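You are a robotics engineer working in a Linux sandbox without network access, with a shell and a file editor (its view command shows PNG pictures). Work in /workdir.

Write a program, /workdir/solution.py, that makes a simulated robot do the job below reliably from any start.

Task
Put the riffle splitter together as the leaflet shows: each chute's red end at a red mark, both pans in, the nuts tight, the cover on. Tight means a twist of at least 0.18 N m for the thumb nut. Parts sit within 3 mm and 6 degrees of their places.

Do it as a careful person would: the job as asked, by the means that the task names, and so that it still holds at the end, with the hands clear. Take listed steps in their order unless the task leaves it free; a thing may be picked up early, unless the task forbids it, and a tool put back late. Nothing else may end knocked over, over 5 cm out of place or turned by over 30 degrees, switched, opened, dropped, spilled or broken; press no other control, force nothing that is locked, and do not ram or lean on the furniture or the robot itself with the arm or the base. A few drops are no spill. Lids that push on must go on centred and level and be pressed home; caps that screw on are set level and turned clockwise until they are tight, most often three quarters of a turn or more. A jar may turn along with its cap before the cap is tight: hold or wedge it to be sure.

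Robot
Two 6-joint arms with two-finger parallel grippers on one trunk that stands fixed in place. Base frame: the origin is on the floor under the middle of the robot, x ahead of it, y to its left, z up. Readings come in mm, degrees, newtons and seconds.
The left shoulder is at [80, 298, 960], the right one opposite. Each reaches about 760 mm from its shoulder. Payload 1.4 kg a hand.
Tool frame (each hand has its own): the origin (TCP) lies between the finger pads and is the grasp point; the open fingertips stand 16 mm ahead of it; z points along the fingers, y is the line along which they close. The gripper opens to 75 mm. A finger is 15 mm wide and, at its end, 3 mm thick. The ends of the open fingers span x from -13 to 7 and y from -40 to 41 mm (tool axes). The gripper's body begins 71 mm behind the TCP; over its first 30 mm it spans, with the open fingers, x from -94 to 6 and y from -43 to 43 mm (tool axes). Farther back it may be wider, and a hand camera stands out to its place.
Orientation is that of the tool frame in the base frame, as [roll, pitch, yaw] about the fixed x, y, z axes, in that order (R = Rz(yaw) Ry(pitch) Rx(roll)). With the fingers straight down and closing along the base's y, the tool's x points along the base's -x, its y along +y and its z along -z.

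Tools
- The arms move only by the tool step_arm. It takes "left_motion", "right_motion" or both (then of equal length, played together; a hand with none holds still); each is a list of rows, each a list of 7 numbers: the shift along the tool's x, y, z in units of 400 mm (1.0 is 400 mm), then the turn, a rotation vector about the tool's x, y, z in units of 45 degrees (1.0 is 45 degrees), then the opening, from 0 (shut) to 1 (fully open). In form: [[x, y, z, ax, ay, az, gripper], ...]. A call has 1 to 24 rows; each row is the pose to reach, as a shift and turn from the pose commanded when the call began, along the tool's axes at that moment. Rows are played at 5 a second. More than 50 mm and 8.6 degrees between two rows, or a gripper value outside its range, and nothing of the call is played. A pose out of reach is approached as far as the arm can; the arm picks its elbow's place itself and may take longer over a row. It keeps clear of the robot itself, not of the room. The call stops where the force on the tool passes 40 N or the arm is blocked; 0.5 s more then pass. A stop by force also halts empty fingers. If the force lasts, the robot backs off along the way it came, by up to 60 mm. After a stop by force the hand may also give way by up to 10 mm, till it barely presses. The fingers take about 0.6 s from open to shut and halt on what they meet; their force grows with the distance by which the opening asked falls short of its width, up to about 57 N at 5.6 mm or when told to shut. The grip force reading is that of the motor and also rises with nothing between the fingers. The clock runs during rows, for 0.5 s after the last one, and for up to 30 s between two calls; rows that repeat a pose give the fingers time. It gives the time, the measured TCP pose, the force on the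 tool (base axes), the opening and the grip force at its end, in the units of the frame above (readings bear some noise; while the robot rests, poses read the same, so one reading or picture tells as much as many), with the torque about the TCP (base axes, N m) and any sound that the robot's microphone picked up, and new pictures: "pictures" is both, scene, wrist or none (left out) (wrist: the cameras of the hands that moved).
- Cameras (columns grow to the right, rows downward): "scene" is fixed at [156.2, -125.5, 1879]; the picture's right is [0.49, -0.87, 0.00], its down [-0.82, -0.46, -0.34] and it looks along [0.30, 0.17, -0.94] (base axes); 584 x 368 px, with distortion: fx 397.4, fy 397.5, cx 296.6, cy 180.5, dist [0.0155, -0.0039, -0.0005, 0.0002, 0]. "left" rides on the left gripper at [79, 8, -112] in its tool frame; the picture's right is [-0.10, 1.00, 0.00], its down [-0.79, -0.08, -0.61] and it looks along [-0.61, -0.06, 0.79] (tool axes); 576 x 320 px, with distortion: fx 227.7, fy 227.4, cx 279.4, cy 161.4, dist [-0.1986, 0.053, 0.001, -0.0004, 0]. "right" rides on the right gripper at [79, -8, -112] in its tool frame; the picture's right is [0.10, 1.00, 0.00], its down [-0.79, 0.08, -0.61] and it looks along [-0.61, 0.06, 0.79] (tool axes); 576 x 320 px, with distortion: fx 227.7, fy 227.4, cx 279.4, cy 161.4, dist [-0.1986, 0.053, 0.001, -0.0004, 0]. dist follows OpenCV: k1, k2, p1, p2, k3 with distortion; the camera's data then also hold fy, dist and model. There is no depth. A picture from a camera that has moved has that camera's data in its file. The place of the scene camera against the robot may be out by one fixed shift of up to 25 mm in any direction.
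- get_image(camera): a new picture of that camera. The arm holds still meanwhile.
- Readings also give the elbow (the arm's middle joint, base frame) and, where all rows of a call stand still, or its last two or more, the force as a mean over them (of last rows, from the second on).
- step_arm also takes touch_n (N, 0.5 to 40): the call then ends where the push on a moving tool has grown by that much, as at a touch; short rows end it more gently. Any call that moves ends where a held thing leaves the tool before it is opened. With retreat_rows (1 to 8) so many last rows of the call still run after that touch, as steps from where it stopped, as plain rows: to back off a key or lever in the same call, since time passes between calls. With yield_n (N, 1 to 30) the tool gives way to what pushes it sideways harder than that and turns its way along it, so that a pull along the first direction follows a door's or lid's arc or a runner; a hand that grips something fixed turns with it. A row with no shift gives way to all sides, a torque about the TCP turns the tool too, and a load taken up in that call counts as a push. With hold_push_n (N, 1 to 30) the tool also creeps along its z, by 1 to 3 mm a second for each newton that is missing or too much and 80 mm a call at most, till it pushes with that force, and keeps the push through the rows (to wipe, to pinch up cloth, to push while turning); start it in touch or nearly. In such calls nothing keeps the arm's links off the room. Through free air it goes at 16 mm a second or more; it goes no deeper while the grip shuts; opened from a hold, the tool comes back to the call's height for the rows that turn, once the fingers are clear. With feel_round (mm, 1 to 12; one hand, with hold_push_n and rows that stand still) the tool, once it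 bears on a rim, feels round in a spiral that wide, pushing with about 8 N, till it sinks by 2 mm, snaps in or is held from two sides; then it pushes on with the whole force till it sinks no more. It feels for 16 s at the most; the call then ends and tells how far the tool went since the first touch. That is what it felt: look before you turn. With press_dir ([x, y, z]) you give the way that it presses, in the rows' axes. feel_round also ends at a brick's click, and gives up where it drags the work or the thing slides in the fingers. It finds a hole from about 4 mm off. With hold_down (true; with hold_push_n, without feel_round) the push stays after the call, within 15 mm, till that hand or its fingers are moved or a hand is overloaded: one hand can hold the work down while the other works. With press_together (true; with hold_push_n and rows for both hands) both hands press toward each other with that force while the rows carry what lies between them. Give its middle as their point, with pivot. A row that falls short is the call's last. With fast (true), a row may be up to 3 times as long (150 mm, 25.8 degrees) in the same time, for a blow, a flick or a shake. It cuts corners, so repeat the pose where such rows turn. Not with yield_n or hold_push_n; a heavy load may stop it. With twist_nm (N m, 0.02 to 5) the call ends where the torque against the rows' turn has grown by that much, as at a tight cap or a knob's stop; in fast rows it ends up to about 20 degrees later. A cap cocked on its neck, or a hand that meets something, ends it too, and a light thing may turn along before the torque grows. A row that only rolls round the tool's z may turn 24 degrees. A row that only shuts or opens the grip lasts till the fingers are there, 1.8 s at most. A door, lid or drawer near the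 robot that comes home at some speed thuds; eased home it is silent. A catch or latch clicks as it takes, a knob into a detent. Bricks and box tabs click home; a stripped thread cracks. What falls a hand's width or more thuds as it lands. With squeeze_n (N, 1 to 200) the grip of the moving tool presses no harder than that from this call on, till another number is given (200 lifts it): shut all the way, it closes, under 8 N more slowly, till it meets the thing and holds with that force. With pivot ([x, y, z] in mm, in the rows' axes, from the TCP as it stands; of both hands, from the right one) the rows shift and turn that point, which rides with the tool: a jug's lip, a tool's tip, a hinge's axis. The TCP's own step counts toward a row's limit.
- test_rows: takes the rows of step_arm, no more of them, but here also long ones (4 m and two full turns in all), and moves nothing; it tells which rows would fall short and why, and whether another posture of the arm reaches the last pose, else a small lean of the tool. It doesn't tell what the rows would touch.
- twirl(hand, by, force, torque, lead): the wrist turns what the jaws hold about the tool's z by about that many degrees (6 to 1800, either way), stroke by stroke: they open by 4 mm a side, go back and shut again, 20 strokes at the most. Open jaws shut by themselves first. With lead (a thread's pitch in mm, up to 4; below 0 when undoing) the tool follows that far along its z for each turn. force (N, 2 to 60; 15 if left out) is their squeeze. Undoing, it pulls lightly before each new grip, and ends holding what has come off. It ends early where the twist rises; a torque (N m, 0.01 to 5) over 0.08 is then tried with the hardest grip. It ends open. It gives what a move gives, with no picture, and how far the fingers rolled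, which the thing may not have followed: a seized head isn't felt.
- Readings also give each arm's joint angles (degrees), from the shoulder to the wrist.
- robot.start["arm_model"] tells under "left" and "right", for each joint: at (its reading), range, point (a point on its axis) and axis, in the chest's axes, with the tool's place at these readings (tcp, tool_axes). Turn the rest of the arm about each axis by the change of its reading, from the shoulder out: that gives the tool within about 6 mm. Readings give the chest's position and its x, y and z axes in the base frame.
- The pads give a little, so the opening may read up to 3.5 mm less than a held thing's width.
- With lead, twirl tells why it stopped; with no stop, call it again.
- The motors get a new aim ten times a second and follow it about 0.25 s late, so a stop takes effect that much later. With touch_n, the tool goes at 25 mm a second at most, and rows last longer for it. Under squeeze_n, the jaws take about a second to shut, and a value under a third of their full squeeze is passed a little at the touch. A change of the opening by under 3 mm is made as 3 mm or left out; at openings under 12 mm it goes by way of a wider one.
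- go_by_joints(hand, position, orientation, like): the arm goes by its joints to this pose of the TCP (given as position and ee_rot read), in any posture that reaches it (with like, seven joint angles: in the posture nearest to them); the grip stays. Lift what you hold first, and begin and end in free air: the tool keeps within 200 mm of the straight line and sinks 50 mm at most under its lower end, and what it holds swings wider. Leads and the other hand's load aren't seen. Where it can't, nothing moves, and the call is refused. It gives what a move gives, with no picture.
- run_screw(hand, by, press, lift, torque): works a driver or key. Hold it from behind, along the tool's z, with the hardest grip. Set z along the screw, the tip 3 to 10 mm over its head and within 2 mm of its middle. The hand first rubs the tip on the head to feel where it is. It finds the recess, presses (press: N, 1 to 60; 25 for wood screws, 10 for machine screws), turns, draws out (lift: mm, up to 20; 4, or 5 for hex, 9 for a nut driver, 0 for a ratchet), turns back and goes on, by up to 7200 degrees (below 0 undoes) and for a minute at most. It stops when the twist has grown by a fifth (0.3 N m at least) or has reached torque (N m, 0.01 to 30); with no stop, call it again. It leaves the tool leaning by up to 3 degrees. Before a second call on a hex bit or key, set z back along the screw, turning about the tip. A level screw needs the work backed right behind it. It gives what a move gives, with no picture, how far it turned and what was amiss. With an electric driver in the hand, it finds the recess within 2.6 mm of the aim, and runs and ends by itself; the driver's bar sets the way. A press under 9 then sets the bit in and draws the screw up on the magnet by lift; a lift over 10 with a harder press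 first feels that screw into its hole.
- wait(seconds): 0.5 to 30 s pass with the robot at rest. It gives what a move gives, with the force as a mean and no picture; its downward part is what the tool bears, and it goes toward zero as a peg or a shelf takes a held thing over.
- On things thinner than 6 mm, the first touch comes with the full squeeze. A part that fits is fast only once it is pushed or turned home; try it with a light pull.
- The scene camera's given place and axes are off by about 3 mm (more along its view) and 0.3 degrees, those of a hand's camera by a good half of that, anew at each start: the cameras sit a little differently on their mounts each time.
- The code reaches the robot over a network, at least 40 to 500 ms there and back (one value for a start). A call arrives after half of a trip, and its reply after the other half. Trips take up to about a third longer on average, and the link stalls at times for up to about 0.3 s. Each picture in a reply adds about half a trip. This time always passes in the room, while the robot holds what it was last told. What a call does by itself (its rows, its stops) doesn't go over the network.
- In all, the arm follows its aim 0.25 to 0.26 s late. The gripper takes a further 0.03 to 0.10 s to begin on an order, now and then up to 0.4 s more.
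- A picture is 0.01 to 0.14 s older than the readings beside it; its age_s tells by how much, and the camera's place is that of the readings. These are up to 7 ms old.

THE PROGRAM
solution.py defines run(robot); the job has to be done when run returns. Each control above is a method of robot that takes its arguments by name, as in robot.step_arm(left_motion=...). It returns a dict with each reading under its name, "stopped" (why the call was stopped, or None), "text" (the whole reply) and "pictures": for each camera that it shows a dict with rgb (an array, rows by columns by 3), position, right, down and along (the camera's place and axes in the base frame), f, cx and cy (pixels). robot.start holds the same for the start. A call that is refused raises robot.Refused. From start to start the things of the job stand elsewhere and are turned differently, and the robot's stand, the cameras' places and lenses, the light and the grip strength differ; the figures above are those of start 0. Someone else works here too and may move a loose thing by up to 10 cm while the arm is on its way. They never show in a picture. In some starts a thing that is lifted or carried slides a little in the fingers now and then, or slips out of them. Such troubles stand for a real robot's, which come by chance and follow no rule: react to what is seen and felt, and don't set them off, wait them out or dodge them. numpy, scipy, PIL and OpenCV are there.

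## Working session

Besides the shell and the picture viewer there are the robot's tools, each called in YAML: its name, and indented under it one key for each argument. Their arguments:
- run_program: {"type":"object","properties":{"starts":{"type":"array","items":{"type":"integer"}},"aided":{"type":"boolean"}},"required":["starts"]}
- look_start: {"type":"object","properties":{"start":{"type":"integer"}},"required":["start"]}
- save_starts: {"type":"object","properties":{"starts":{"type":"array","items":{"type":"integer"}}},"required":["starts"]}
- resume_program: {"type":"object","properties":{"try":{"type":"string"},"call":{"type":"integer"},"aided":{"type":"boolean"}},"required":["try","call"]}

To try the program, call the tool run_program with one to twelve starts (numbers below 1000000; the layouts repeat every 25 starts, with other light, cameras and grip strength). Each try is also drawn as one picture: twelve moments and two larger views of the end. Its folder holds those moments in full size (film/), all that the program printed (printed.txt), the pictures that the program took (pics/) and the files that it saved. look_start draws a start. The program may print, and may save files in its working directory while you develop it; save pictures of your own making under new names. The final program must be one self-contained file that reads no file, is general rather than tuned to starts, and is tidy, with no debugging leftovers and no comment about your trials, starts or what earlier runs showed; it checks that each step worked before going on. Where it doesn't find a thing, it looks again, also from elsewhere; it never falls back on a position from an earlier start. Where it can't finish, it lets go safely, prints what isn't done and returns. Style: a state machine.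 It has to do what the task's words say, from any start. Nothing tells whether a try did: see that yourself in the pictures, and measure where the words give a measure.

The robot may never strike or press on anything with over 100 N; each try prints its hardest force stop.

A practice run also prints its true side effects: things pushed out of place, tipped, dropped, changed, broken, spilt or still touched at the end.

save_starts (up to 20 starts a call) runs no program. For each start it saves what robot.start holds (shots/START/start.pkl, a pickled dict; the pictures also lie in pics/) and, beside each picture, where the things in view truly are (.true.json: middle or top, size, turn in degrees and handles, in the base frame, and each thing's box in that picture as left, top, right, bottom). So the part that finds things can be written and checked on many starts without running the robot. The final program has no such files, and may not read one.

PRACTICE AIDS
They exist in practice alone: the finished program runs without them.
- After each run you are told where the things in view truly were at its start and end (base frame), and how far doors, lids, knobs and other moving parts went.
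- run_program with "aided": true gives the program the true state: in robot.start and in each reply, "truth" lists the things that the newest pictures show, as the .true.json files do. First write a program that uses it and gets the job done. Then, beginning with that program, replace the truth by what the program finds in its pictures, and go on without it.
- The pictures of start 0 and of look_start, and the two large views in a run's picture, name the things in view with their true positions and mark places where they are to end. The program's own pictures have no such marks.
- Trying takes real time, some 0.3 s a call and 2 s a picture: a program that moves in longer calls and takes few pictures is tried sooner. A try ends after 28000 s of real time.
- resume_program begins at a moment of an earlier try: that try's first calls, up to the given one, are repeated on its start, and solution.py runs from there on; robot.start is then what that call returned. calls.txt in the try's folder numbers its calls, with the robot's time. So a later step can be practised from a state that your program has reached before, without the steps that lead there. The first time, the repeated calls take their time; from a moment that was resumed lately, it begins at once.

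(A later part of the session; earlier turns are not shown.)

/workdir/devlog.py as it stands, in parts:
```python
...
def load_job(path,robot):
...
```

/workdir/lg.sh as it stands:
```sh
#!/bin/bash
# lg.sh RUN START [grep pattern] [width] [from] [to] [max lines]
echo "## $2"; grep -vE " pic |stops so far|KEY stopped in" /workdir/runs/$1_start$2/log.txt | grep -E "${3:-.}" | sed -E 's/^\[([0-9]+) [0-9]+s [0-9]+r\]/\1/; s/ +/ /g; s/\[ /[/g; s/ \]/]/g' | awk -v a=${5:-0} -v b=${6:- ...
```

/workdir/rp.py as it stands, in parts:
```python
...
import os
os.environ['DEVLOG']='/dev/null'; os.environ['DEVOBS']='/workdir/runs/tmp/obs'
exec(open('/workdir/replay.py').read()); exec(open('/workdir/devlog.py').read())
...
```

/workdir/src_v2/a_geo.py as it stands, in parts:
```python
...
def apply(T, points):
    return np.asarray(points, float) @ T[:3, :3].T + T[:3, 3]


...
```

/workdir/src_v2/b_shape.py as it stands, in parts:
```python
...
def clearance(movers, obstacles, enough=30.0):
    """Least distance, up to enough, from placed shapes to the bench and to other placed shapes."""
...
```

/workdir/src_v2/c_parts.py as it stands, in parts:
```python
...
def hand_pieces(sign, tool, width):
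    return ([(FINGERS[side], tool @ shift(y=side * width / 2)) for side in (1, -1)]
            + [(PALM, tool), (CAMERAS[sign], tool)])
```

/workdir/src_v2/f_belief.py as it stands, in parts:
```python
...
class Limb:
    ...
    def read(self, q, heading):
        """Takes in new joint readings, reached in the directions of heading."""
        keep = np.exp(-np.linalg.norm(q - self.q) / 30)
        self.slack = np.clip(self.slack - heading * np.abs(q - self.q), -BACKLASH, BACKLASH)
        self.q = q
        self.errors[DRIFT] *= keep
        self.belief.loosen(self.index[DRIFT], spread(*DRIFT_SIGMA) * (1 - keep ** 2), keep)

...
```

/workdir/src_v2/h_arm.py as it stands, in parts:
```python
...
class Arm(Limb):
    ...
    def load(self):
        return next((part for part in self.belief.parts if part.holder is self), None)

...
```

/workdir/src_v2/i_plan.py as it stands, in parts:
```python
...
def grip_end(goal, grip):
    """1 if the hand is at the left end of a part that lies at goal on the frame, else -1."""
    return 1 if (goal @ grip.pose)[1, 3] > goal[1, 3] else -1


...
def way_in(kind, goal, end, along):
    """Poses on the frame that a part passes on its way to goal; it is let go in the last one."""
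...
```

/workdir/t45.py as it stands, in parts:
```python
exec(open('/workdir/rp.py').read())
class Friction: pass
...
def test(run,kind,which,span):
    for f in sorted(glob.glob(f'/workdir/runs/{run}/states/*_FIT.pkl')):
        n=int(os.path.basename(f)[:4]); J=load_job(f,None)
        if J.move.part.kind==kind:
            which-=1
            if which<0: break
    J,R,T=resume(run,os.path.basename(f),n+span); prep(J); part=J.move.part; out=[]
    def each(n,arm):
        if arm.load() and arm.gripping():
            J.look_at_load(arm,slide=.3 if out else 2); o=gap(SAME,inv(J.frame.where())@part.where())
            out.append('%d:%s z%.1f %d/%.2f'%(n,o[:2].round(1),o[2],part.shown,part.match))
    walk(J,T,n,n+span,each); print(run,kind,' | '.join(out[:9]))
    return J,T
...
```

```bash
cd /workdir; cat > t46.py <<'E'
exec(open('/workdir/rp.py').read())
import re
LOG=open('/dev/null','w')
for d in sorted(glob.glob('runs/021*')):
    log=[(int(l[1:].split()[0]),l.split('] ',1)[1].strip()) for l in open(d+'/log.txt') if l.startswith('[') and '] ' in l and l[1].isdigit()]
    for f in sorted(glob.glob(d+'/states/*_FIT.pkl')):
        n=int(os.path.basename(f)[:4])
        if n>260: continue
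        J=load_job(f,None); m=J.move
        if m.part.kind!='pan': continue
        end=grip_end(m.goal,m.grip); fr=[(J.frame.shape,np.eye(4))]
        c=[]
        for g in (m.grip.pose,inv(m.part.pose)):
            T=way_in('pan',m.goal,end,m.along)[-1]@g
            c.append([round(float(clearance(hand_pieces(m.arm.sign,T,w)[a:b],fr,30)),1) for w,a,b in ((2,0,2),(16,0,2),(2,2,4))])
        e=next(k for k,t in log if k>n and t.startswith('=='))
        L=[t for k,t in log if n<k<=e]
        def short(t): return re.sub(r'\s+',' ',t).replace('[ ','[')
        fro=[t for t in L if t.startswith('front')]; res=[t for t in L if t.startswith('rest')]
        g=m.goal@m.grip.pose
        print(d[-3:],n,e-n,m.arm.side[0],m.seat.name[:4],int(m.along),'gx',round(float(apply(g,(0,0,16))[0]-m.goal[0,3])),'ln',round(np.degrees(np.arcsin(-m.grip.pose[2,0]))),*c,len(fro),short(fro[-1])[6:] if fro else '',len(res),short(res[-1])[5:] if res else '')
E
python t46.py
```

```text
100 22 16 l far  78 gx 0 ln 22 [9.1, 8.9, 7.1] [10.1, 10.1, 8.1] 1 [0.3 -0. -2.9 0.5 -3.8 0.1] 1 [-1.4 -1. -2.5 0.5 0. -0.5]
100 55 13 l near 0 gx 10 ln 38 [7.4, 7.4, 14.5] [9.7, 9.7, 17.6] 3 [2.9 0.3 -2.1 -0.2 -0.9 -0.5] 1 [0.9 -0.2 -3.2 0.1 1.8 0.7]
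101 36 36 l far  78 gx 16 ln 30 [14.9, 14.6, 7.1] [14.1, 13.7, 6.4] 2 [6.5 0.2 -4.3 1.3 -0.1 1.3] 4 [2.2 3.7 -3.1 0.4 -0.4 1. ]
101 93 21 l near 0 gx 0 ln 52 [9.2, 9.2, 21.3] [11.0, 11.0, 20.3] 3 [1.3 1.2 -2. -0.5 -1.1 -0.4] 1 [-0.5 0.8 -1.3 -0.1 1. -0.1]
102 22 10 l far  78 gx 10 ln 22 [18.2, 17.9, 12.9] [17.5, 17.5, 13.2] 1 [2.7 -0.5 -3.4 -0.7 -3.2 0.8] 1 [0.4 1.5 -2.3 0.7 -0.4 0.3]
102 49 32 l near 0 gx 0 ln 38 [9.3, 9.3, 18.6] [5.2, 5.2, 19.7] 1 [1.4 1.2 -2.8 0.5 0.2 0.1] 4 [1.7 0.9 -1.5 -0.1 0.4 -0.2]
104 22 30 l near 0 gx -12 ln 30 [10.9, 10.9, 17.1] [10.4, 10.4, 14.8] 1 [0.4 0.5 -1.7 0.3 0.6 -0.3] 4 [2.6 0.4 -3. -0.6 -3.9 -0.3]
104 66 34 l near 0 gx 0 ln 30 [5.2, 5.2, 8.7] [3.1, 3.1, 7.1] 1 [2.3 -1.6 -1.6 -0. -0.7 -0. ] 4 [1.2 -1.1 -5.1 1.2 -0.9 -0.7]
104 120 25 r far  78 gx 10 ln 30 [9.7, 9.4, 4.1] [11.6, 11.3, 6.1] 6 [-9. -1. -9.5 -0.3 -0.1 -0.6] 0 
104 157 34 r far  78 gx 10 ln 30 [9.7, 9.4, 4.1] [11.9, 11.5, 6.2] 1 [0. 4.1 -1. 0.3 -0.5 -0.8] 4 [2.2 0.3 -2.8 0.4 0.2 0.1]
104 225 16 l near 0 gx -12 ln 52 [8.1, 8.1, 21.3] [18.4, 18.4, 29.8] 3 [2.5 2.2 -1.8 -0.7 -1. 0. ] 1 [0.3 1.2 -0.5 0.1 -0.3 -0. ]
104 243 12 l near 0 gx -11 ln 54 [18.9, 18.9, 28.5] [18.9, 18.9, 28.5] 1 [0.8 -0.8 -1.8 0.5 -1.9 0.1] 1 [-0.4 0.9 0.3 -0.8 -1.3 0.6]
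105 22 10 l far  78 gx 16 ln 30 [14.9, 14.6, 7.1] [14.3, 14.1, 7.8] 1 [0.1 -0.3 -2.9 0.5 -4. -0.2] 1 [0.9 -0.2 -1.4 0.2 -0.7 0. ]
105 34 1 l far  78 gx 17 ln 30 [14.5, 14.5, 8.0] [14.5, 14.5, 8.0] 0  0 
105 37 9 l far  78 gx 17 ln 30 [14.5, 14.5, 8.0] [14.5, 14.5, 8.0] 1 [-0.6 -1.3 -4. -0.3 -1.6 0.1] 1 [0.2 -0.2 -2.2 0.3 -0.4 -0.1]
105 66 1 l far  78 gx 16 ln 30 [14.9, 14.6, 7.1] [27.3, 27.2, 19.8] 0  0 
105 87 36 l far  78 gx 10 ln 30 [9.7, 9.4, 4.1] [10.2, 9.9, 4.4] 6 [-8.2 -1.1 -9.3 0.3 -0.5 0.1] 0 
105 125 15 l far  78 gx 12 ln 31 [10.3, 10.1, 4.8] [10.3, 10.1, 4.8] 1 [-1.6 0.9 -0.9 0.2 -0.1 0.5] 1 [-1. -0.5 -2.9 0.3 -1.6 0.5]
105 174 18 l near 0 gx 0 ln 45 [8.4, 8.4, 26.2] [10.9, 10.9, 27.2] 2 [2.4 -5.4 -3.2 -1.2 -2.2 -0.6] 1 [0.6 1.5 -10.5 -1.1 -1.3 -0.5]
106 23 44 l far  78 gx 16 ln 30 [14.9, 14.6, 7.1] [15.6, 15.2, 8.0] 4 [2.7 -2. -2.7 0.5 -0.8 0.6] 4 [0.1 0.1 -2.9 -0.1 1.1 0.4]
106 86 35 l near 0 gx -12 ln 30 [10.9, 10.9, 17.1] [11.3, 11.3, 14.7] 1 [3.2 -1. -1.5 -0.1 -0.2 0.3] 4 [3. 0.3 -2. -0.1 0. 0.2]
107 22 13 l far  78 gx 16 ln 30 [14.9, 14.6, 7.1] [14.3, 14.3, 8.7] 1 [-0.4 -1.1 -4.2 -0.3 -3.2 -0. ] 1 [-0.6 1.2 -1.1 0.5 -0.4 0.4]
107 56 17 l near 0 gx 0 ln 38 [9.3, 9.3, 18.6] [8.8, 8.8, 15.8] 2 [-0.5 -1.3 -1.6 -1.1 -2.1 -0.2] 1 [1. 0.4 -1.8 0.4 0.1 -0.2]
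108 22 42 l near 0 gx 10 ln 38 [7.4, 7.4, 14.5] [8.3, 8.3, 15.1] 4 [1.9 2. -2.4 -0.4 0.1 0.4] 4 [1.4 0.8 -1.3 0. -0.7 0.1]
108 70 16 r far  78 gx 10 ln 30 [9.7, 9.4, 4.1] [12.1, 11.8, 6.5] 6 [-5.1 -5.5 -8.4 -0.2 -1.1 -0.7] 0 
108 88 17 r far  78 gx 12 ln 30 [10.7, 10.7, 7.7] [10.7, 10.7, 7.7] 2 [-0.4 -0.6 -4.4 -0. 1.6 -0.4] 1 [0.5 -3.3 -4.4 -0.4 -0.3 -0.2]
108 126 33 l near 0 gx -12 ln 30 [10.9, 10.9, 17.1] [10.8, 10.8, 14.2] 1 [5. 0. -2.8 0.4 -1.4 0.4] 4 [2.2 -1.3 -2.6 -0.2 -1.1 0. ]
108 161 29 l near 0 gx -6 ln 29 [6.8, 6.8, 10.3] [6.8, 6.8, 10.3] 2 [3.1 -1.6 -2.9 -0.9 -2.1 0. ] 2 [1.2 -1.1 -1.7 -0. -0.4 0.2]
110 24 1 l far  78 gx 10 ln 22 [18.2, 17.9, 12.9] [22.8, 22.5, 15.5] 0  0 
110 36 12 l far  78 gx 0 ln 22 [9.1, 8.9, 7.1] [9.4, 9.4, 7.3] 1 [-2.4 -1.2 -2. 0.2 -0.2 -0.2] 1 [-0.6 1.9 -2.3 0.2 0.5 0.2]
110 68 32 l near 0 gx -12 ln 38 [11.2, 11.2, 24.1] [10.5, 10.5, 23.9] 1 [-0.5 1.7 -2.6 -0. -0.5 0. ] 4 [2.8 0.4 -2. 0.1 0.1 0.3]
114 35 16 l far  78 gx 0 ln 22 [9.1, 8.9, 7.1] [10.9, 10.7, 8.8] 2 [-0.1 1.9 -0.9 0.5 -0.7 0.1] 1 [-0.2 1.6 -1.3 0.7 -0.3 0.5]
114 74 10 l near 0 gx 0 ln 52 [9.2, 9.2, 21.3] [11.1, 11.1, 22.1] 1 [2.7 1.4 -1.2 0.4 0.3 -0.6] 1 [1.2 -0.9 -1.8 0.2 -0.1 0.3]
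123 34 33 l far  78 gx 16 ln 30 [14.9, 14.6, 7.1] [13.1, 13.1, 6.0] 1 [1.3 -1.8 -3.8 -0.2 -3.6 -0.1] 4 [3. 0.3 -3. 0.2 1. 0.2]
123 100 18 l near 0 gx 0 ln 45 [8.4, 8.4, 26.2] [10.6, 10.6, 27.4] 3 [0.2 1.8 -2.5 0.7 2.2 -0.3] 1 [0.5 1.8 -1.6 0.3 0.1 0.5]
124 21 46 l near 0 gx -12 ln 30 [10.9, 10.9, 17.1] [13.0, 13.0, 17.3] 3 [0.6 -0.7 -1.7 -0.5 0.6 -0.5] 4 [2.7 -0.7 -2.7 -0.4 -2.1 -0.2]
124 85 45 r far  78 gx 10 ln 30 [9.7, 9.4, 4.1] [13.4, 13.1, 7.9] 4 [-0.7 -0.6 -5.2 -0.2 0.9 0.2] 4 [-3.3 -4.4 -6.5 -1.6 4.3 -0.1]
124 167 52 l near 0 gx 0 ln 52 [9.2, 9.2, 21.3] [10.9, 10.9, 22.6] 6 [2.7 3. -2.9 -0. 0.6 0.3] 4 [1.3 0.5 -1.3 0.4 -0.4 0.5]
```

```bash
cd /workdir; grep " pic " runs/021_start106/log.txt | awk '{gsub(/\[/,"",$1); if ($1+0>=86 && $1+0<=124) print}' | cut -c1-120; ./lg.sh 021 106 . 120 86 126; cat runs/021_start106/printed.txt | head; cat multi.py
```

```text
86 217s 457r] pic 40 look_at_load ch:42/0.64 pa:121/0.65
88 225s 474r] pic 41 look_at_load fr:162/0.83 co:20/1.00 ch:49/0.86 nu:15/0.53 ch:13/1.00 ch:23/0.70 ch:21/0.71 ch:12/0.
89 228s 483r] pic 42 look_at_load fr:164/0.85 co:20/1.00 ch:56/0.84 nu:14/0.57 ch:7/0.86 ch:21/0.62 ch:22/0.73 ch:11/0.5
94 236s 501r] pic 43 look_at_load fr:148/0.77 co:19/1.00 ch:56/0.82 nu:13/0.92 ch:5/1.00 ch:15/0.60 ch:21/0.71 ch:7/0.43
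96 244s 521r] pic 44 look_at_load fr:137/0.90 co:21/0.95 ch:59/0.90 nu:12/0.83 ch:4/0.00 ch:17/0.65 pa:95/0.75 pa:4/0.00
102 254s 544r] pic 45 look_at_load fr:136/0.91 co:21/0.95 ch:59/0.90 nu:12/0.92 ch:4/0.00 ch:16/0.62 pa:95/0.75 pa:4/0.0
108 263s 567r] pic 46 look_at_load fr:136/0.89 co:21/0.95 ch:59/0.90 nu:12/0.92 ch:16/0.62 pa:95/0.79 pa:4/0.00 ch:26/1.
114 272s 592r] pic 47 look_at_load fr:135/0.89 co:21/0.95 ch:59/0.90 nu:12/0.92 ch:16/0.69 pa:95/0.80 pa:4/0.50 ch:26/1.
121 283s 620r] pic 48 do_check fr:181/0.71 co:8/1.00 ch:56/0.89 nu:12/0.92 ch:7/0.14 ch:6/0.50 pa:110/0.95 pa:11/0.64 ch
123 297s 647r] pic 49 push_pan fr:198/0.78 ho:46/0.33 co:43/0.98 ch:14/1.00 nu:16/0.69 nu:14/0.57 pa:110/0.61 pa:4/1.00 
## 106
86 held [-1.6 0.4 -0.6 0.4 0.1 0.6] 121 0.65
86 == FIT
88 held [-4.3 0.5 0.5 0.4 -0. 0.6] 140 0.85
89 held [-3.3 0.6 0.3 0.5 -0.2 0.8] 139 0.91
94 held [-2.8 0.6 0.1 0.6 -0.2 0.9] 127 0.87
94 front [3.2 -1. -1.5 -0.1 -0.2 0.3]
96 held [-3.1 0.4 0.2 0.4 -0.3 0.7] 95 0.75
101 rest [4.1 0.8 -1.8 0.2 -0.5 0.3]
102 held [-3. 0.4 0.2 0.4 -0.2 0.7] 95 0.75
107 rest [3.4 0.5 -2.1 -0. -0.1 0.2]
108 held [-2.9 0.5 0.1 0.4 -0.2 0.8] 95 0.79
113 rest [3.3 0.4 -2.1 -0.1 -0. 0.3]
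114 held [-3. 0.4 0.1 0.4 -0.2 0.8] 95 0.8
119 rest [3. 0.3 -2. -0.1 0. 0.2]
121 == CHECK
121 seat near pan [-2.3 3.2 2.1 -0.3 0.2 -0.2] 110 0.95
121 seat near pan [-2.3 3.2 2.1 -0.3 0.2 -0.2] 110 0.95
121 == PUSH
121 push right 0.0 [-61.2 -82. 38.]
126 pushed 0 2.6 [-0.4 0.6 1.1 0.5 -0.1 -0.1] 110 0.9
The splitter is assembled.
import sys,cv2,glob,numpy as np
# multi.py "018_start6:12,13 018_start12:14" cols scale [crop]
o=[]
for spec in sys.argv[1].split():
    r,idx=spec.split(':')
    for i in eval('['+idx+']'):
        im=cv2.imread(f'/workdir/runs/{r}/obs/{i:03d}.jpg')
        if len(sys.argv)>4: x0,x1,y0,y1=eval(sys.argv[4]); im=im[y0:y1,x0:x1].copy(); cv2.putText(im,f'{i}',(5,25),0,.8,(0,255,255),2)
        sc=float(sys.argv[3]); o.append(cv2.resize(im,None,fx=sc,fy=sc,interpolation=cv2.INTER_AREA if sc<1 else cv2.INTER_CUBIC))
cols=int(sys.argv[2])
while len(o)%cols: o.append(np.zeros_like(o[0]))
cv2.imwrite('/workdir/tmp/a.png',np.vstack([np.hstack(o[i:i+cols]) for i in range(0,len(o),cols)]))
```

```bash
cd /workdir; python multi.py "021_start106:42,43,47,48" 2 0.85
```

```text
(no output)
```

View /workdir/tmp/a.png

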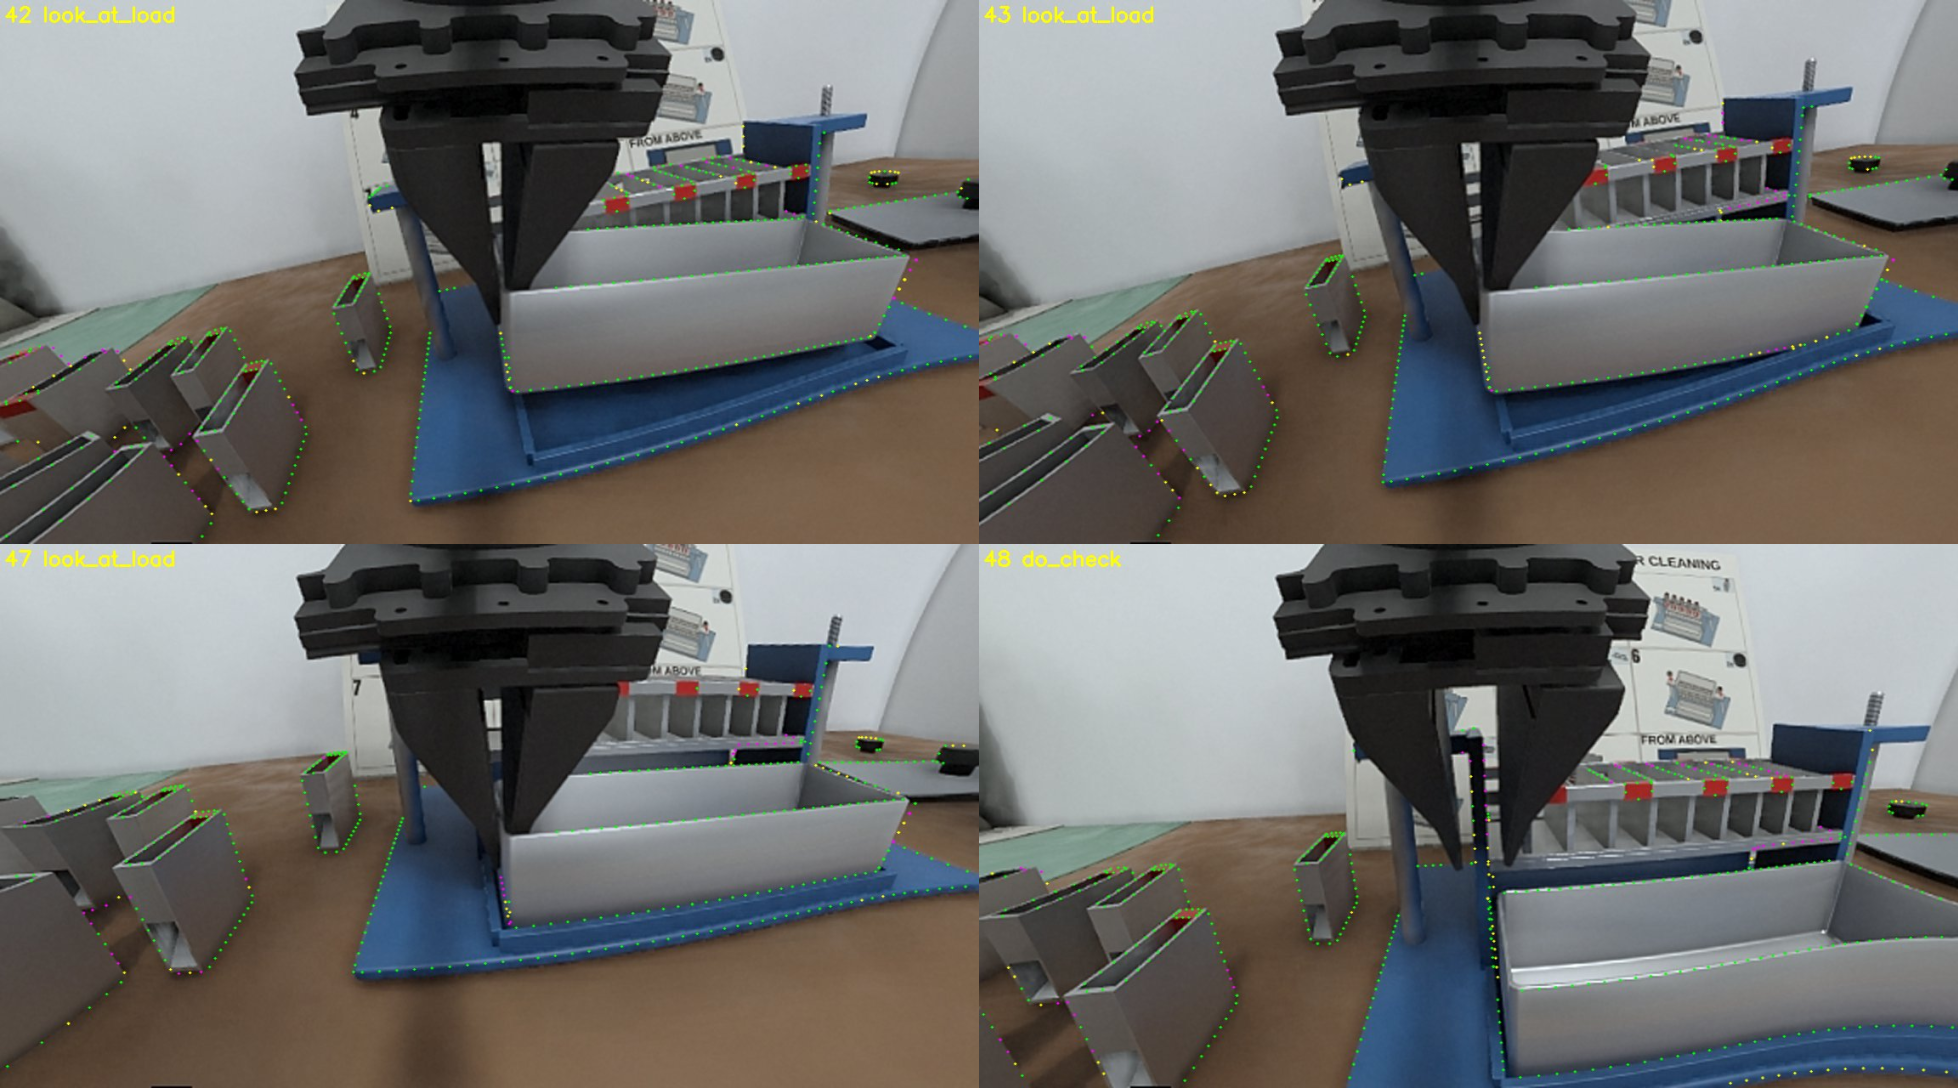

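```bash
cd /workdir; python - <<'E'
import json,glob
seen=set()
for f in glob.glob('shots/0/pics/*.true.json'):
    for t in json.load(open(f))['things']:
        if t['name'] not in seen: seen.add(t['name']); print(t)
E
cat src/b_shape.py src/e_view.py
```

```text
{'name': 'splitter frame', 'centre': [513.0, 34.0, 805.0], 'size': [284.0, 200.0, 131.0], 'yaw': -92.0, 'tilt': 0, 'foot_top_z': [740.0, 871.0], 'box': [254, 142, 368, 241]}
{'name': 'chute', 'centre': [364.0, 160.0, 765.0], 'size': [14.0, 52.0, 50.0], 'yaw': 175.0, 'tilt': 0, 'foot_top_z': [740.0, 790.0], 'box': [241, 201, 259, 219]}
{'name': 'catch pan', 'centre': [551.0, 309.0, 761.0], 'size': [174.0, 60.0, 42.0], 'yaw': -91.0, 'tilt': 0, 'foot_top_z': [740.0, 782.0], 'box': [211, 115, 269, 160]}
{'name': 'hopper', 'centre': [422.0, -292.0, 763.0], 'size': [284.0, 92.0, 46.0], 'yaw': 91.0, 'tilt': 0, 'foot_top_z': [740.0, 786.0], 'box': [349, 237, 440, 300]}
{'name': 'dust cover', 'centre': [564.0, -236.0, 756.0], 'size': [190.0, 94.0, 33.0], 'yaw': -91.0, 'tilt': 0, 'foot_top_z': [740.0, 773.0], 'box': [364, 189, 437, 247]}
{'name': 'thumb nut', 'centre': [672.0, -215.0, 748.0], 'size': [26.0, 26.0, 16.0], 'yaw': 116.0, 'tilt': 0, 'foot_top_z': [740.0, 756.0], 'box': [404, 180, 414, 189]}

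# ---------------------------------------------------------------- shapes

NOTHING, BLUE, STEEL, BLACK, BENCH, RED = range(6)      # materials
HUE, REDNESS, DARK, RIDGE, RIM = range(5)               # what marks an edge in a picture
FACES = ((0, 3, 2, 1), (4, 5, 6, 7), (0, 1, 5, 4), (1, 2, 6, 5), (2, 3, 7, 6), (3, 0, 4, 7))
PLANES = 10
LOWER = 'lower'                                         # an outline without the top edges


class Shape:
    """Convex solids, and the edges and bright rims on them that a camera can follow."""

    def __init__(self, grain=9):
        self.grain = grain
        self.planes = np.zeros((0, PLANES, 4))
        self.materials = np.zeros(0, int)
        self.edges, self.rims, self.rods = [], [], []
        self.skin = np.zeros((0, 3))

    def _solid(self, planes, material, skin):
        planes = planes + planes[:1] * (PLANES - len(planes))
        self.planes = np.concatenate([self.planes, [planes]])
        self.materials = np.append(self.materials, material)
        self.skin = np.vstack([self.skin, skin])
        self.low, self.high = self.skin.min(0), self.skin.max(0)
        self.middle = (self.low + self.high) / 2
        self.radius = np.linalg.norm(self.skin - self.middle, axis=1).max() + 1

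    def block(self, corners, material, outline=True):
        """A solid with two four-cornered ends."""
        c = np.array(corners, float)
        planes, skin, sides = [], [], {}
        for face in FACES:
            p = c[list(face)]
            n = unit(np.cross(p[2] - p[0], p[3] - p[1]))
            n = n * np.sign(n @ (p.mean(0) - c.mean(0)))
            planes.append([*n, (p @ n).max()])
            u, v = np.meshgrid(*[np.linspace(0, 1, int(np.linalg.norm(p[k] - p[0]) / self.grain) + 2) for k in (1, 3)])
            u, v = u.reshape(-1, 1), v.reshape(-1, 1)
            skin.append((1 - v) * ((1 - u) * p[0] + u * p[1]) + v * ((1 - u) * p[3] + u * p[2]))
            for i, j in zip(face, face[1:] + face[:1]):
                sides.setdefault((min(i, j), max(i, j)), []).append(n)
        self._solid(planes, material, np.unique(np.vstack(skin).round(1), axis=0))
        if outline:
            self.edges += [(c[i], c[j], n[0], n[1], material) for (i, j), n in sides.items()
                           if outline != LOWER or i < 4]

    def box(self, xs, ys, zs, material, outline=True):
        ring = ((0, 0), (1, 0), (1, 1), (0, 1))
        self.block([(xs[i], ys[j], z) for z in zs for i, j in ring], material, outline)

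    def rod(self, a, b, radius, material, outline=True):
        a, b = np.array(a, float), np.array(b, float)
        w = unit(b - a)
        u = unit(np.cross(w, EX if abs(w[0]) < 0.9 else EY))
        ring = [np.cos(t) * u + np.sin(t) * np.cross(w, u) for t in np.arange(8) * np.pi / 4]
        planes = [[*n, n @ a + radius * 0.97] for n in ring] + [[*w, w @ b], [*-w, -w @ a]]
        stops = np.linspace(a, b, int(np.linalg.norm(b - a) / self.grain) + 2)
        self._solid(planes, material, np.vstack([stops + radius * n for n in ring]))
        if outline:
            self.rods.append((a, b, radius, material))

    def tub(self, bottom, top, zs, wall, outline):
        """Four walls that lean outward; bottom and top are the outer half sizes."""
        ring = ((-1, -1), (1, -1), (1, 1), (-1, 1))
        for s, t in zip(ring, ring[1:] + ring[:1]):
            self.block([(k[0] * (size[0] - inset), k[1] * (size[1] - inset), z)
                        for size, z in zip((bottom, top), zs)
                        for k, inset in ((s, 0), (t, 0), (t, wall), (s, wall))], STEEL, outline)

    def rim(self, a, b, kind=RIDGE):
        """The top of a thin wall: a RIDGE shows as a bright line, a RIM also as any step in brightness."""
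        self.rims.append((np.array(a, float), np.array(b, float), np.cross(np.subtract(b, a), EZ), EZ, kind))

    def rims_round(self, x, y, z, kind):
        for k in (1, -1):
            self.rim((k * x, 4 - y, z), (k * x, y - 4, z), kind)
            self.rim((4 - x, k * y, z), (x - 4, k * y, z), kind)

    def mark(self, a, b, out, face):
        """The border of a red patch on a face."""
        self.rims.append((np.array(a, float), np.array(b, float), out, face, REDNESS))

    def outline(self, eye, spacing):
        """Points of the outline seen from eye, each with its tangent, outward way, material and fixed kind."""
        rows = []

        def line(a, b, out, material, kind=-1):
            length = np.linalg.norm(b - a)
            count = max(1, round(length / spacing * (2 if kind == REDNESS and self.radius < 50 else 1)))
            points = a + np.outer((np.arange(count) + 0.5) / count, b - a)
            rows.append(np.hstack([points, np.tile([*(b - a) / length, *out, material, kind], (count, 1))]))

        for a, b, n, m, material in self.edges:
            if (n @ (eye - a) > 0) != (m @ (eye - a) > 0):
                line(a, b, n + m, material)
        for a, b, out, face, kind in self.rims:
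            if kind == RIM or face @ unit(eye - a) > 0.15:
                line(a, b, unit(out), STEEL, kind)
        for a, b, radius, material in self.rods:
            w = unit(b - a)
            toward = eye - a - w * (w @ (eye - a))
            u = unit(toward)
            v = np.cross(w, u)
            graze = np.arccos(min(radius / np.linalg.norm(toward), 1))
            for t in (graze, -graze):
                n = np.cos(t) * u + np.sin(t) * v
                line(a + radius * n, b + radius * n, n, material)
            count = max(3, round(np.pi * radius / spacing * 1.5))
            for end, way in ((a, -w), (b, w)):
                arc = (-graze, graze) if way @ (eye - end) < 0 else (graze, 2 * np.pi - graze)
                for t in np.linspace(*arc, count + 2)[1:-1]:
                    n = np.cos(t) * u + np.sin(t) * v
                    rows.append([[*(end + radius * n), *np.cross(w, n), *(n + way), material, -1]])
        rows = np.vstack(rows)
        return rows[:, :3], rows[:, 3:6], rows[:, 6:9], rows[:, 9].astype(int), rows[:, 10].astype(int)

    def cast(self, eye, rays):
        """Distance to the first solid along each ray, and its material."""
        normals = self.planes[..., :3].astype(np.float32)
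        room = (self.planes[..., 3] - self.planes[..., :3] @ eye).astype(np.float32)
        rate = np.einsum('spk,rk->psr', normals, rays.astype(np.float32), optimize=True)
        t = room.T[..., None] / np.where(np.abs(rate) < 1e-7, np.float32(1e-7), rate)
        enter = np.where(rate < -1e-7, t, -np.inf).max(0)
        leave = np.where(rate < -1e-7, np.inf, t).min(0)
        enter[(enter > leave) | (enter < 0)] = np.inf
        distance = enter.min(0)
        return distance, np.where(np.isfinite(distance), self.materials[enter.argmin(0)], NOTHING)

    def distance(self, points):
        """How far each point is at least from the solids; negative inside."""
        over = np.einsum('spk,rk->psr', self.planes[..., :3], points, optimize=True)
        return (over - self.planes[..., 3].T[..., None]).max(0).min(0)


def clearance(movers, obstacles, enough=30.0):
    """Least distance, up to enough, from placed shapes to the bench and to other placed shapes."""
    for a, A in movers:
        enough = min(enough, (a.skin @ A[2, :3]).min() + A[2, 3])
        middle = apply(A, a.middle)
        for b, B in obstacles:
            inside = (middle - B[:3, 3]) @ B[:3, :3]
            if np.linalg.norm(inside - inside.clip(b.low, b.high)) > a.radius + enough:
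                continue
            local = inv(B) @ A
            for points, solid in ((apply(local, a.skin), b), (apply(inv(local), b.skin), a)):
                points = points[((points > solid.low - enough) & (points < solid.high + enough)).all(1)]
                if len(points):
                    enough = min(enough, solid.distance(points).min())
            if enough < -3:
                return enough
    return enough

# ---------------------------------------------------------------- pictures

GAMMA = 2.2
MIXES = np.array([[-1, 0, 1], [1, -1.3, .3], [-.8, -.2, 0], [.1, .45, .45], [.1, .45, .45]], np.float32)
BLUR_BIAS = np.array([.17, .65, -.48, 0, 0])        # pixels by which blur moves each kind of edge outward
BLUENESS = np.array([0, 3, 2, 0, 1, 0])               # order of the materials in hue; 0 where it is not certain
COLOUR = np.array([NOTHING, BLUE, STEEL, STEEL, BENCH, RED])     # black and steel are both grey


class View:
    """A picture with its lens and colours; for a hand camera also which pixels the hand leaves free."""

    def __init__(self, picture, mount=None, width=0.0):
        self.lens = np.array([[picture['f'], 0, picture['cx']], [0, picture.get('fy', picture['f']), picture['cy']],
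                              [0, 0, 1]])
        self.dist = np.array(picture.get('dist', np.zeros(5)), float)
        rgb = picture['rgb'].astype(np.float32)
        self.size = rgb.shape[1::-1]
        if mount is None:
            hand = np.zeros(rgb.shape[:2], np.uint8)
            grey = np.median(rgb[rgb.min(2) > np.percentile(rgb.min(2), 75)], axis=0)
        else:
            fingers = self.covered(mount, finger_corners(width, 1)) | self.covered(mount, finger_corners(width, -1))
            hand = fingers | self.covered(mount, corners_of((-94, 6), (-43, 43), (-58, -100)))
            grey = rgb[cv2.erode(fingers, np.ones((11, 11), np.uint8)) > 0].mean(0)
        self.rgb = rgb = rgb * (grey.mean() / grey)
        self.free = cv2.distanceTransform(1 - hand, cv2.DIST_L2, 3)
        self.light = cv2.GaussianBlur(100 * (rgb / 100) ** GAMMA, (0, 0), 0.5)
        self.materials = self.classify()

    def classify(self):
        """The material that each pixel looks like; paper and walls pass for steel."""
        r, g, b = cv2.split(cv2.GaussianBlur(self.rgb, (0, 0), 0.7))
        total = r + g + b + 15
        warm, red = (r - b) / total, (r - np.maximum(g, b)) / total
        brown = (warm > 0.1) & (red > 0.04) & (self.free > 3)
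        bench_warm, bench_total = (np.median(a[brown]) if brown.any() else 0.0 for a in (warm, total))
        bench = (warm > 0.62 * bench_warm) & (red > 0.02) & (r - b > 0.42 * bench_warm * bench_total)
        tests = [self.free < 2.5, red > 0.2, warm < -0.13, bench, total < 0.7 * bench_total]
        return np.select(tests, [NOTHING, RED, BLUE, BENCH, BLACK], STEEL).astype(np.uint8)

    def covered(self, mount, corners):
        """The pixels behind a convex piece of the hand."""
        seen = apply(inv(mount), np.linspace(corners[:, None], corners[None], 6).reshape(-1, 3))
        pixels = self.project(seen[seen[:, 2] > 0.4 * np.linalg.norm(seen, axis=1)])
        return cv2.fillConvexPoly(np.zeros(self.size[::-1], np.uint8), cv2.convexHull(pixels.round().astype(np.int32)), 1)

    def project(self, points):
        xy = points[:, :2] / np.maximum(points[:, 2:], 1e-3)
        x, y = xy.T
        k1, k2, p1, p2, k3 = self.dist
        r = x * x + y * y
        bent = xy * (1 + r * (k1 + r * (k2 + r * k3)))[:, None]
        bent += np.c_[2 * p1 * x * y + p2 * (r + 2 * x * x), p1 * (r + 2 * y * y) + 2 * p2 * x * y]
        return bent * np.diag(self.lens)[:2] + self.lens[:2, 2]

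    def slopes(self, points):
        """Pixels per mm along the camera's axes."""
        return np.stack([(self.project(points + 0.1 * e) - self.project(points)) / 0.1 for e in np.eye(3)], -1)

    def rays(self, pixels):
        xy = cv2.undistortPointsIter(np.asarray(pixels, float).reshape(-1, 1, 2), self.lens, self.dist, None, None,
                                     (cv2.TERM_CRITERIA_COUNT, 20, 0)).reshape(-1, 2)
        return unit(np.c_[xy, np.ones(len(xy))])

    def sample(self, image, pixels):
        return cv2.remap(image, pixels.astype(np.float32), None, cv2.INTER_LINEAR, borderMode=cv2.BORDER_REPLICATE)

    def material_at(self, pixels):
        return cv2.remap(self.materials, pixels.astype(np.float32), None, cv2.INTER_NEAREST)

    def open_at(self, pixels):
        """Whether pixels lie in the picture and clear of the hand."""
        inside = ((pixels > 2) & (pixels < np.array(self.size) - 3)).all(-1)
        return inside & (self.sample(self.free, np.clip(pixels, -1, 1e4).reshape(len(pixels), -1, 2))
                         .reshape(inside.shape) > 2.5)

    def responses(self, pixels, normals, kinds, reach, masked):
        """Offsets along the normals, and how much the picture looks like an edge of each kind there."""
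        steps = np.arange(-reach - 3, reach + 3.1, 0.5)
        grid = pixels[:, None] + (steps + BLUR_BIAS[kinds, None])[..., None] * normals[:, None]
        along = normals[:, None, ::-1] * [1, -1]
        colours = sum(self.sample(self.light, grid + k * along) for k in (-2, -0.7, 0.7, 2)) / 4
        level = (gaussian_filter1d(colours.mean(-1), 4, axis=1) + 10) * 1.76
        signal = np.einsum('nsc,nc->ns', colours, MIXES[kinds])
        soft = gaussian_filter1d(signal, 0.8, axis=1)
        ridge = np.minimum(gaussian_filter1d(signal, 1.6, axis=1, order=2) * -12,
                           3 * (soft - np.maximum(np.roll(soft, 4, 1), np.roll(soft, -4, 1))))
        step = gaussian_filter1d(signal, 1.4, axis=1, order=1) * -6
        response = np.select([kinds[:, None] == RIDGE, kinds[:, None] == RIM], [ridge, np.maximum(ridge, 0.7 * np.abs(step))], step) / level
        return steps, response * (self.open_at(grid) if masked else 1)

    def find_edges(self, pixels, normals, kinds, sigma, masked):
        """Offset along each normal, and strength, of the edge of that kind which is both strong and near."""
        steps, response = self.responses(pixels, normals, kinds, np.ceil(2.5 * sigma.max()), masked)
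        offsets, left, middle, right = steps[6:-6], response[:, 5:-7], response[:, 6:-6], response[:, 7:-5]
        score = np.where((middle >= left) & (middle > right), np.sqrt(middle.clip(0, 0.6)), 0)
        at = (score * np.exp(-0.5 * (offsets / sigma[:, None]) ** 2)).argmax(1)
        a, b, c, s = (v[np.arange(len(at)), at] for v in (left, middle, right, score))
        return offsets[at] + 0.25 * (a - c) / np.minimum(a - 2 * b + c, -1e-6) * (s > 0), b * (s > 0)
```

```bash
cd /workdir; python multi.py "021_start106:47,48" 1 2.2 "(520,1152,280,640)"
```

```text
(no output)
```

View /workdir/tmp/a.png

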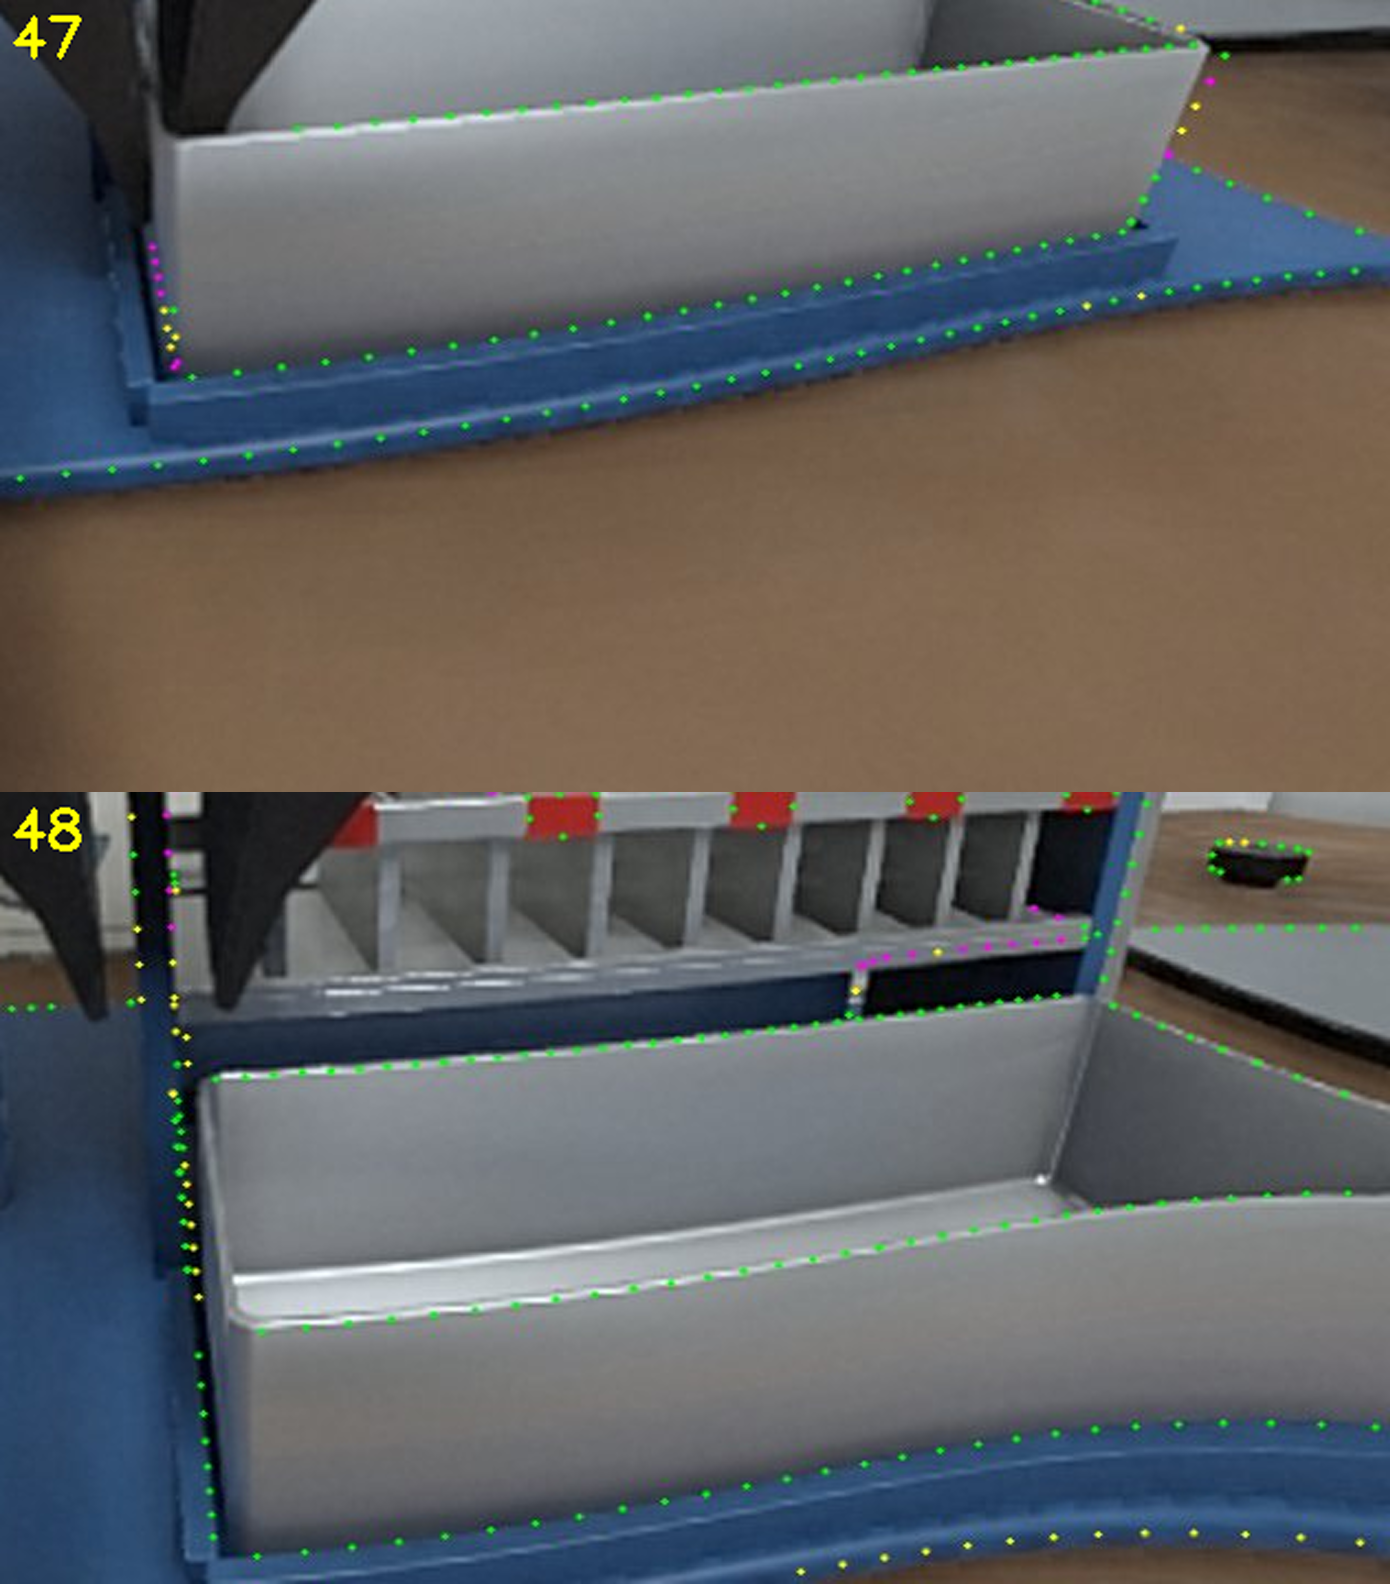

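```bash
cd /workdir; ls runs/021_start106/pics | head -12; python - <<'E'
import cv2,numpy as np,glob
fs=sorted(glob.glob('/workdir/runs/021_start106/pics/*left.png'))[2:5]+sorted(glob.glob('/workdir/runs/021_start106/pics/*right.png'))[3:4]
ims=[(255*(cv2.resize(cv2.imread(f)[::-1,::-1],None,fx=1.6,fy=1.6,interpolation=cv2.INTER_CUBIC)/255).clip(0,1)**.6).astype(np.uint8) for f in fs]
cv2.imwrite('/workdir/tmp/a.png',np.vstack([np.hstack(ims[:2]),np.hstack(ims[2:])]))
E
```

```text
000_left.json
000_left.png
000_right.json
000_right.png
000_scene.json
000_scene.png
001_scene.json
001_scene.png
003_left.json
003_left.png
005_left.json
005_left.png
```

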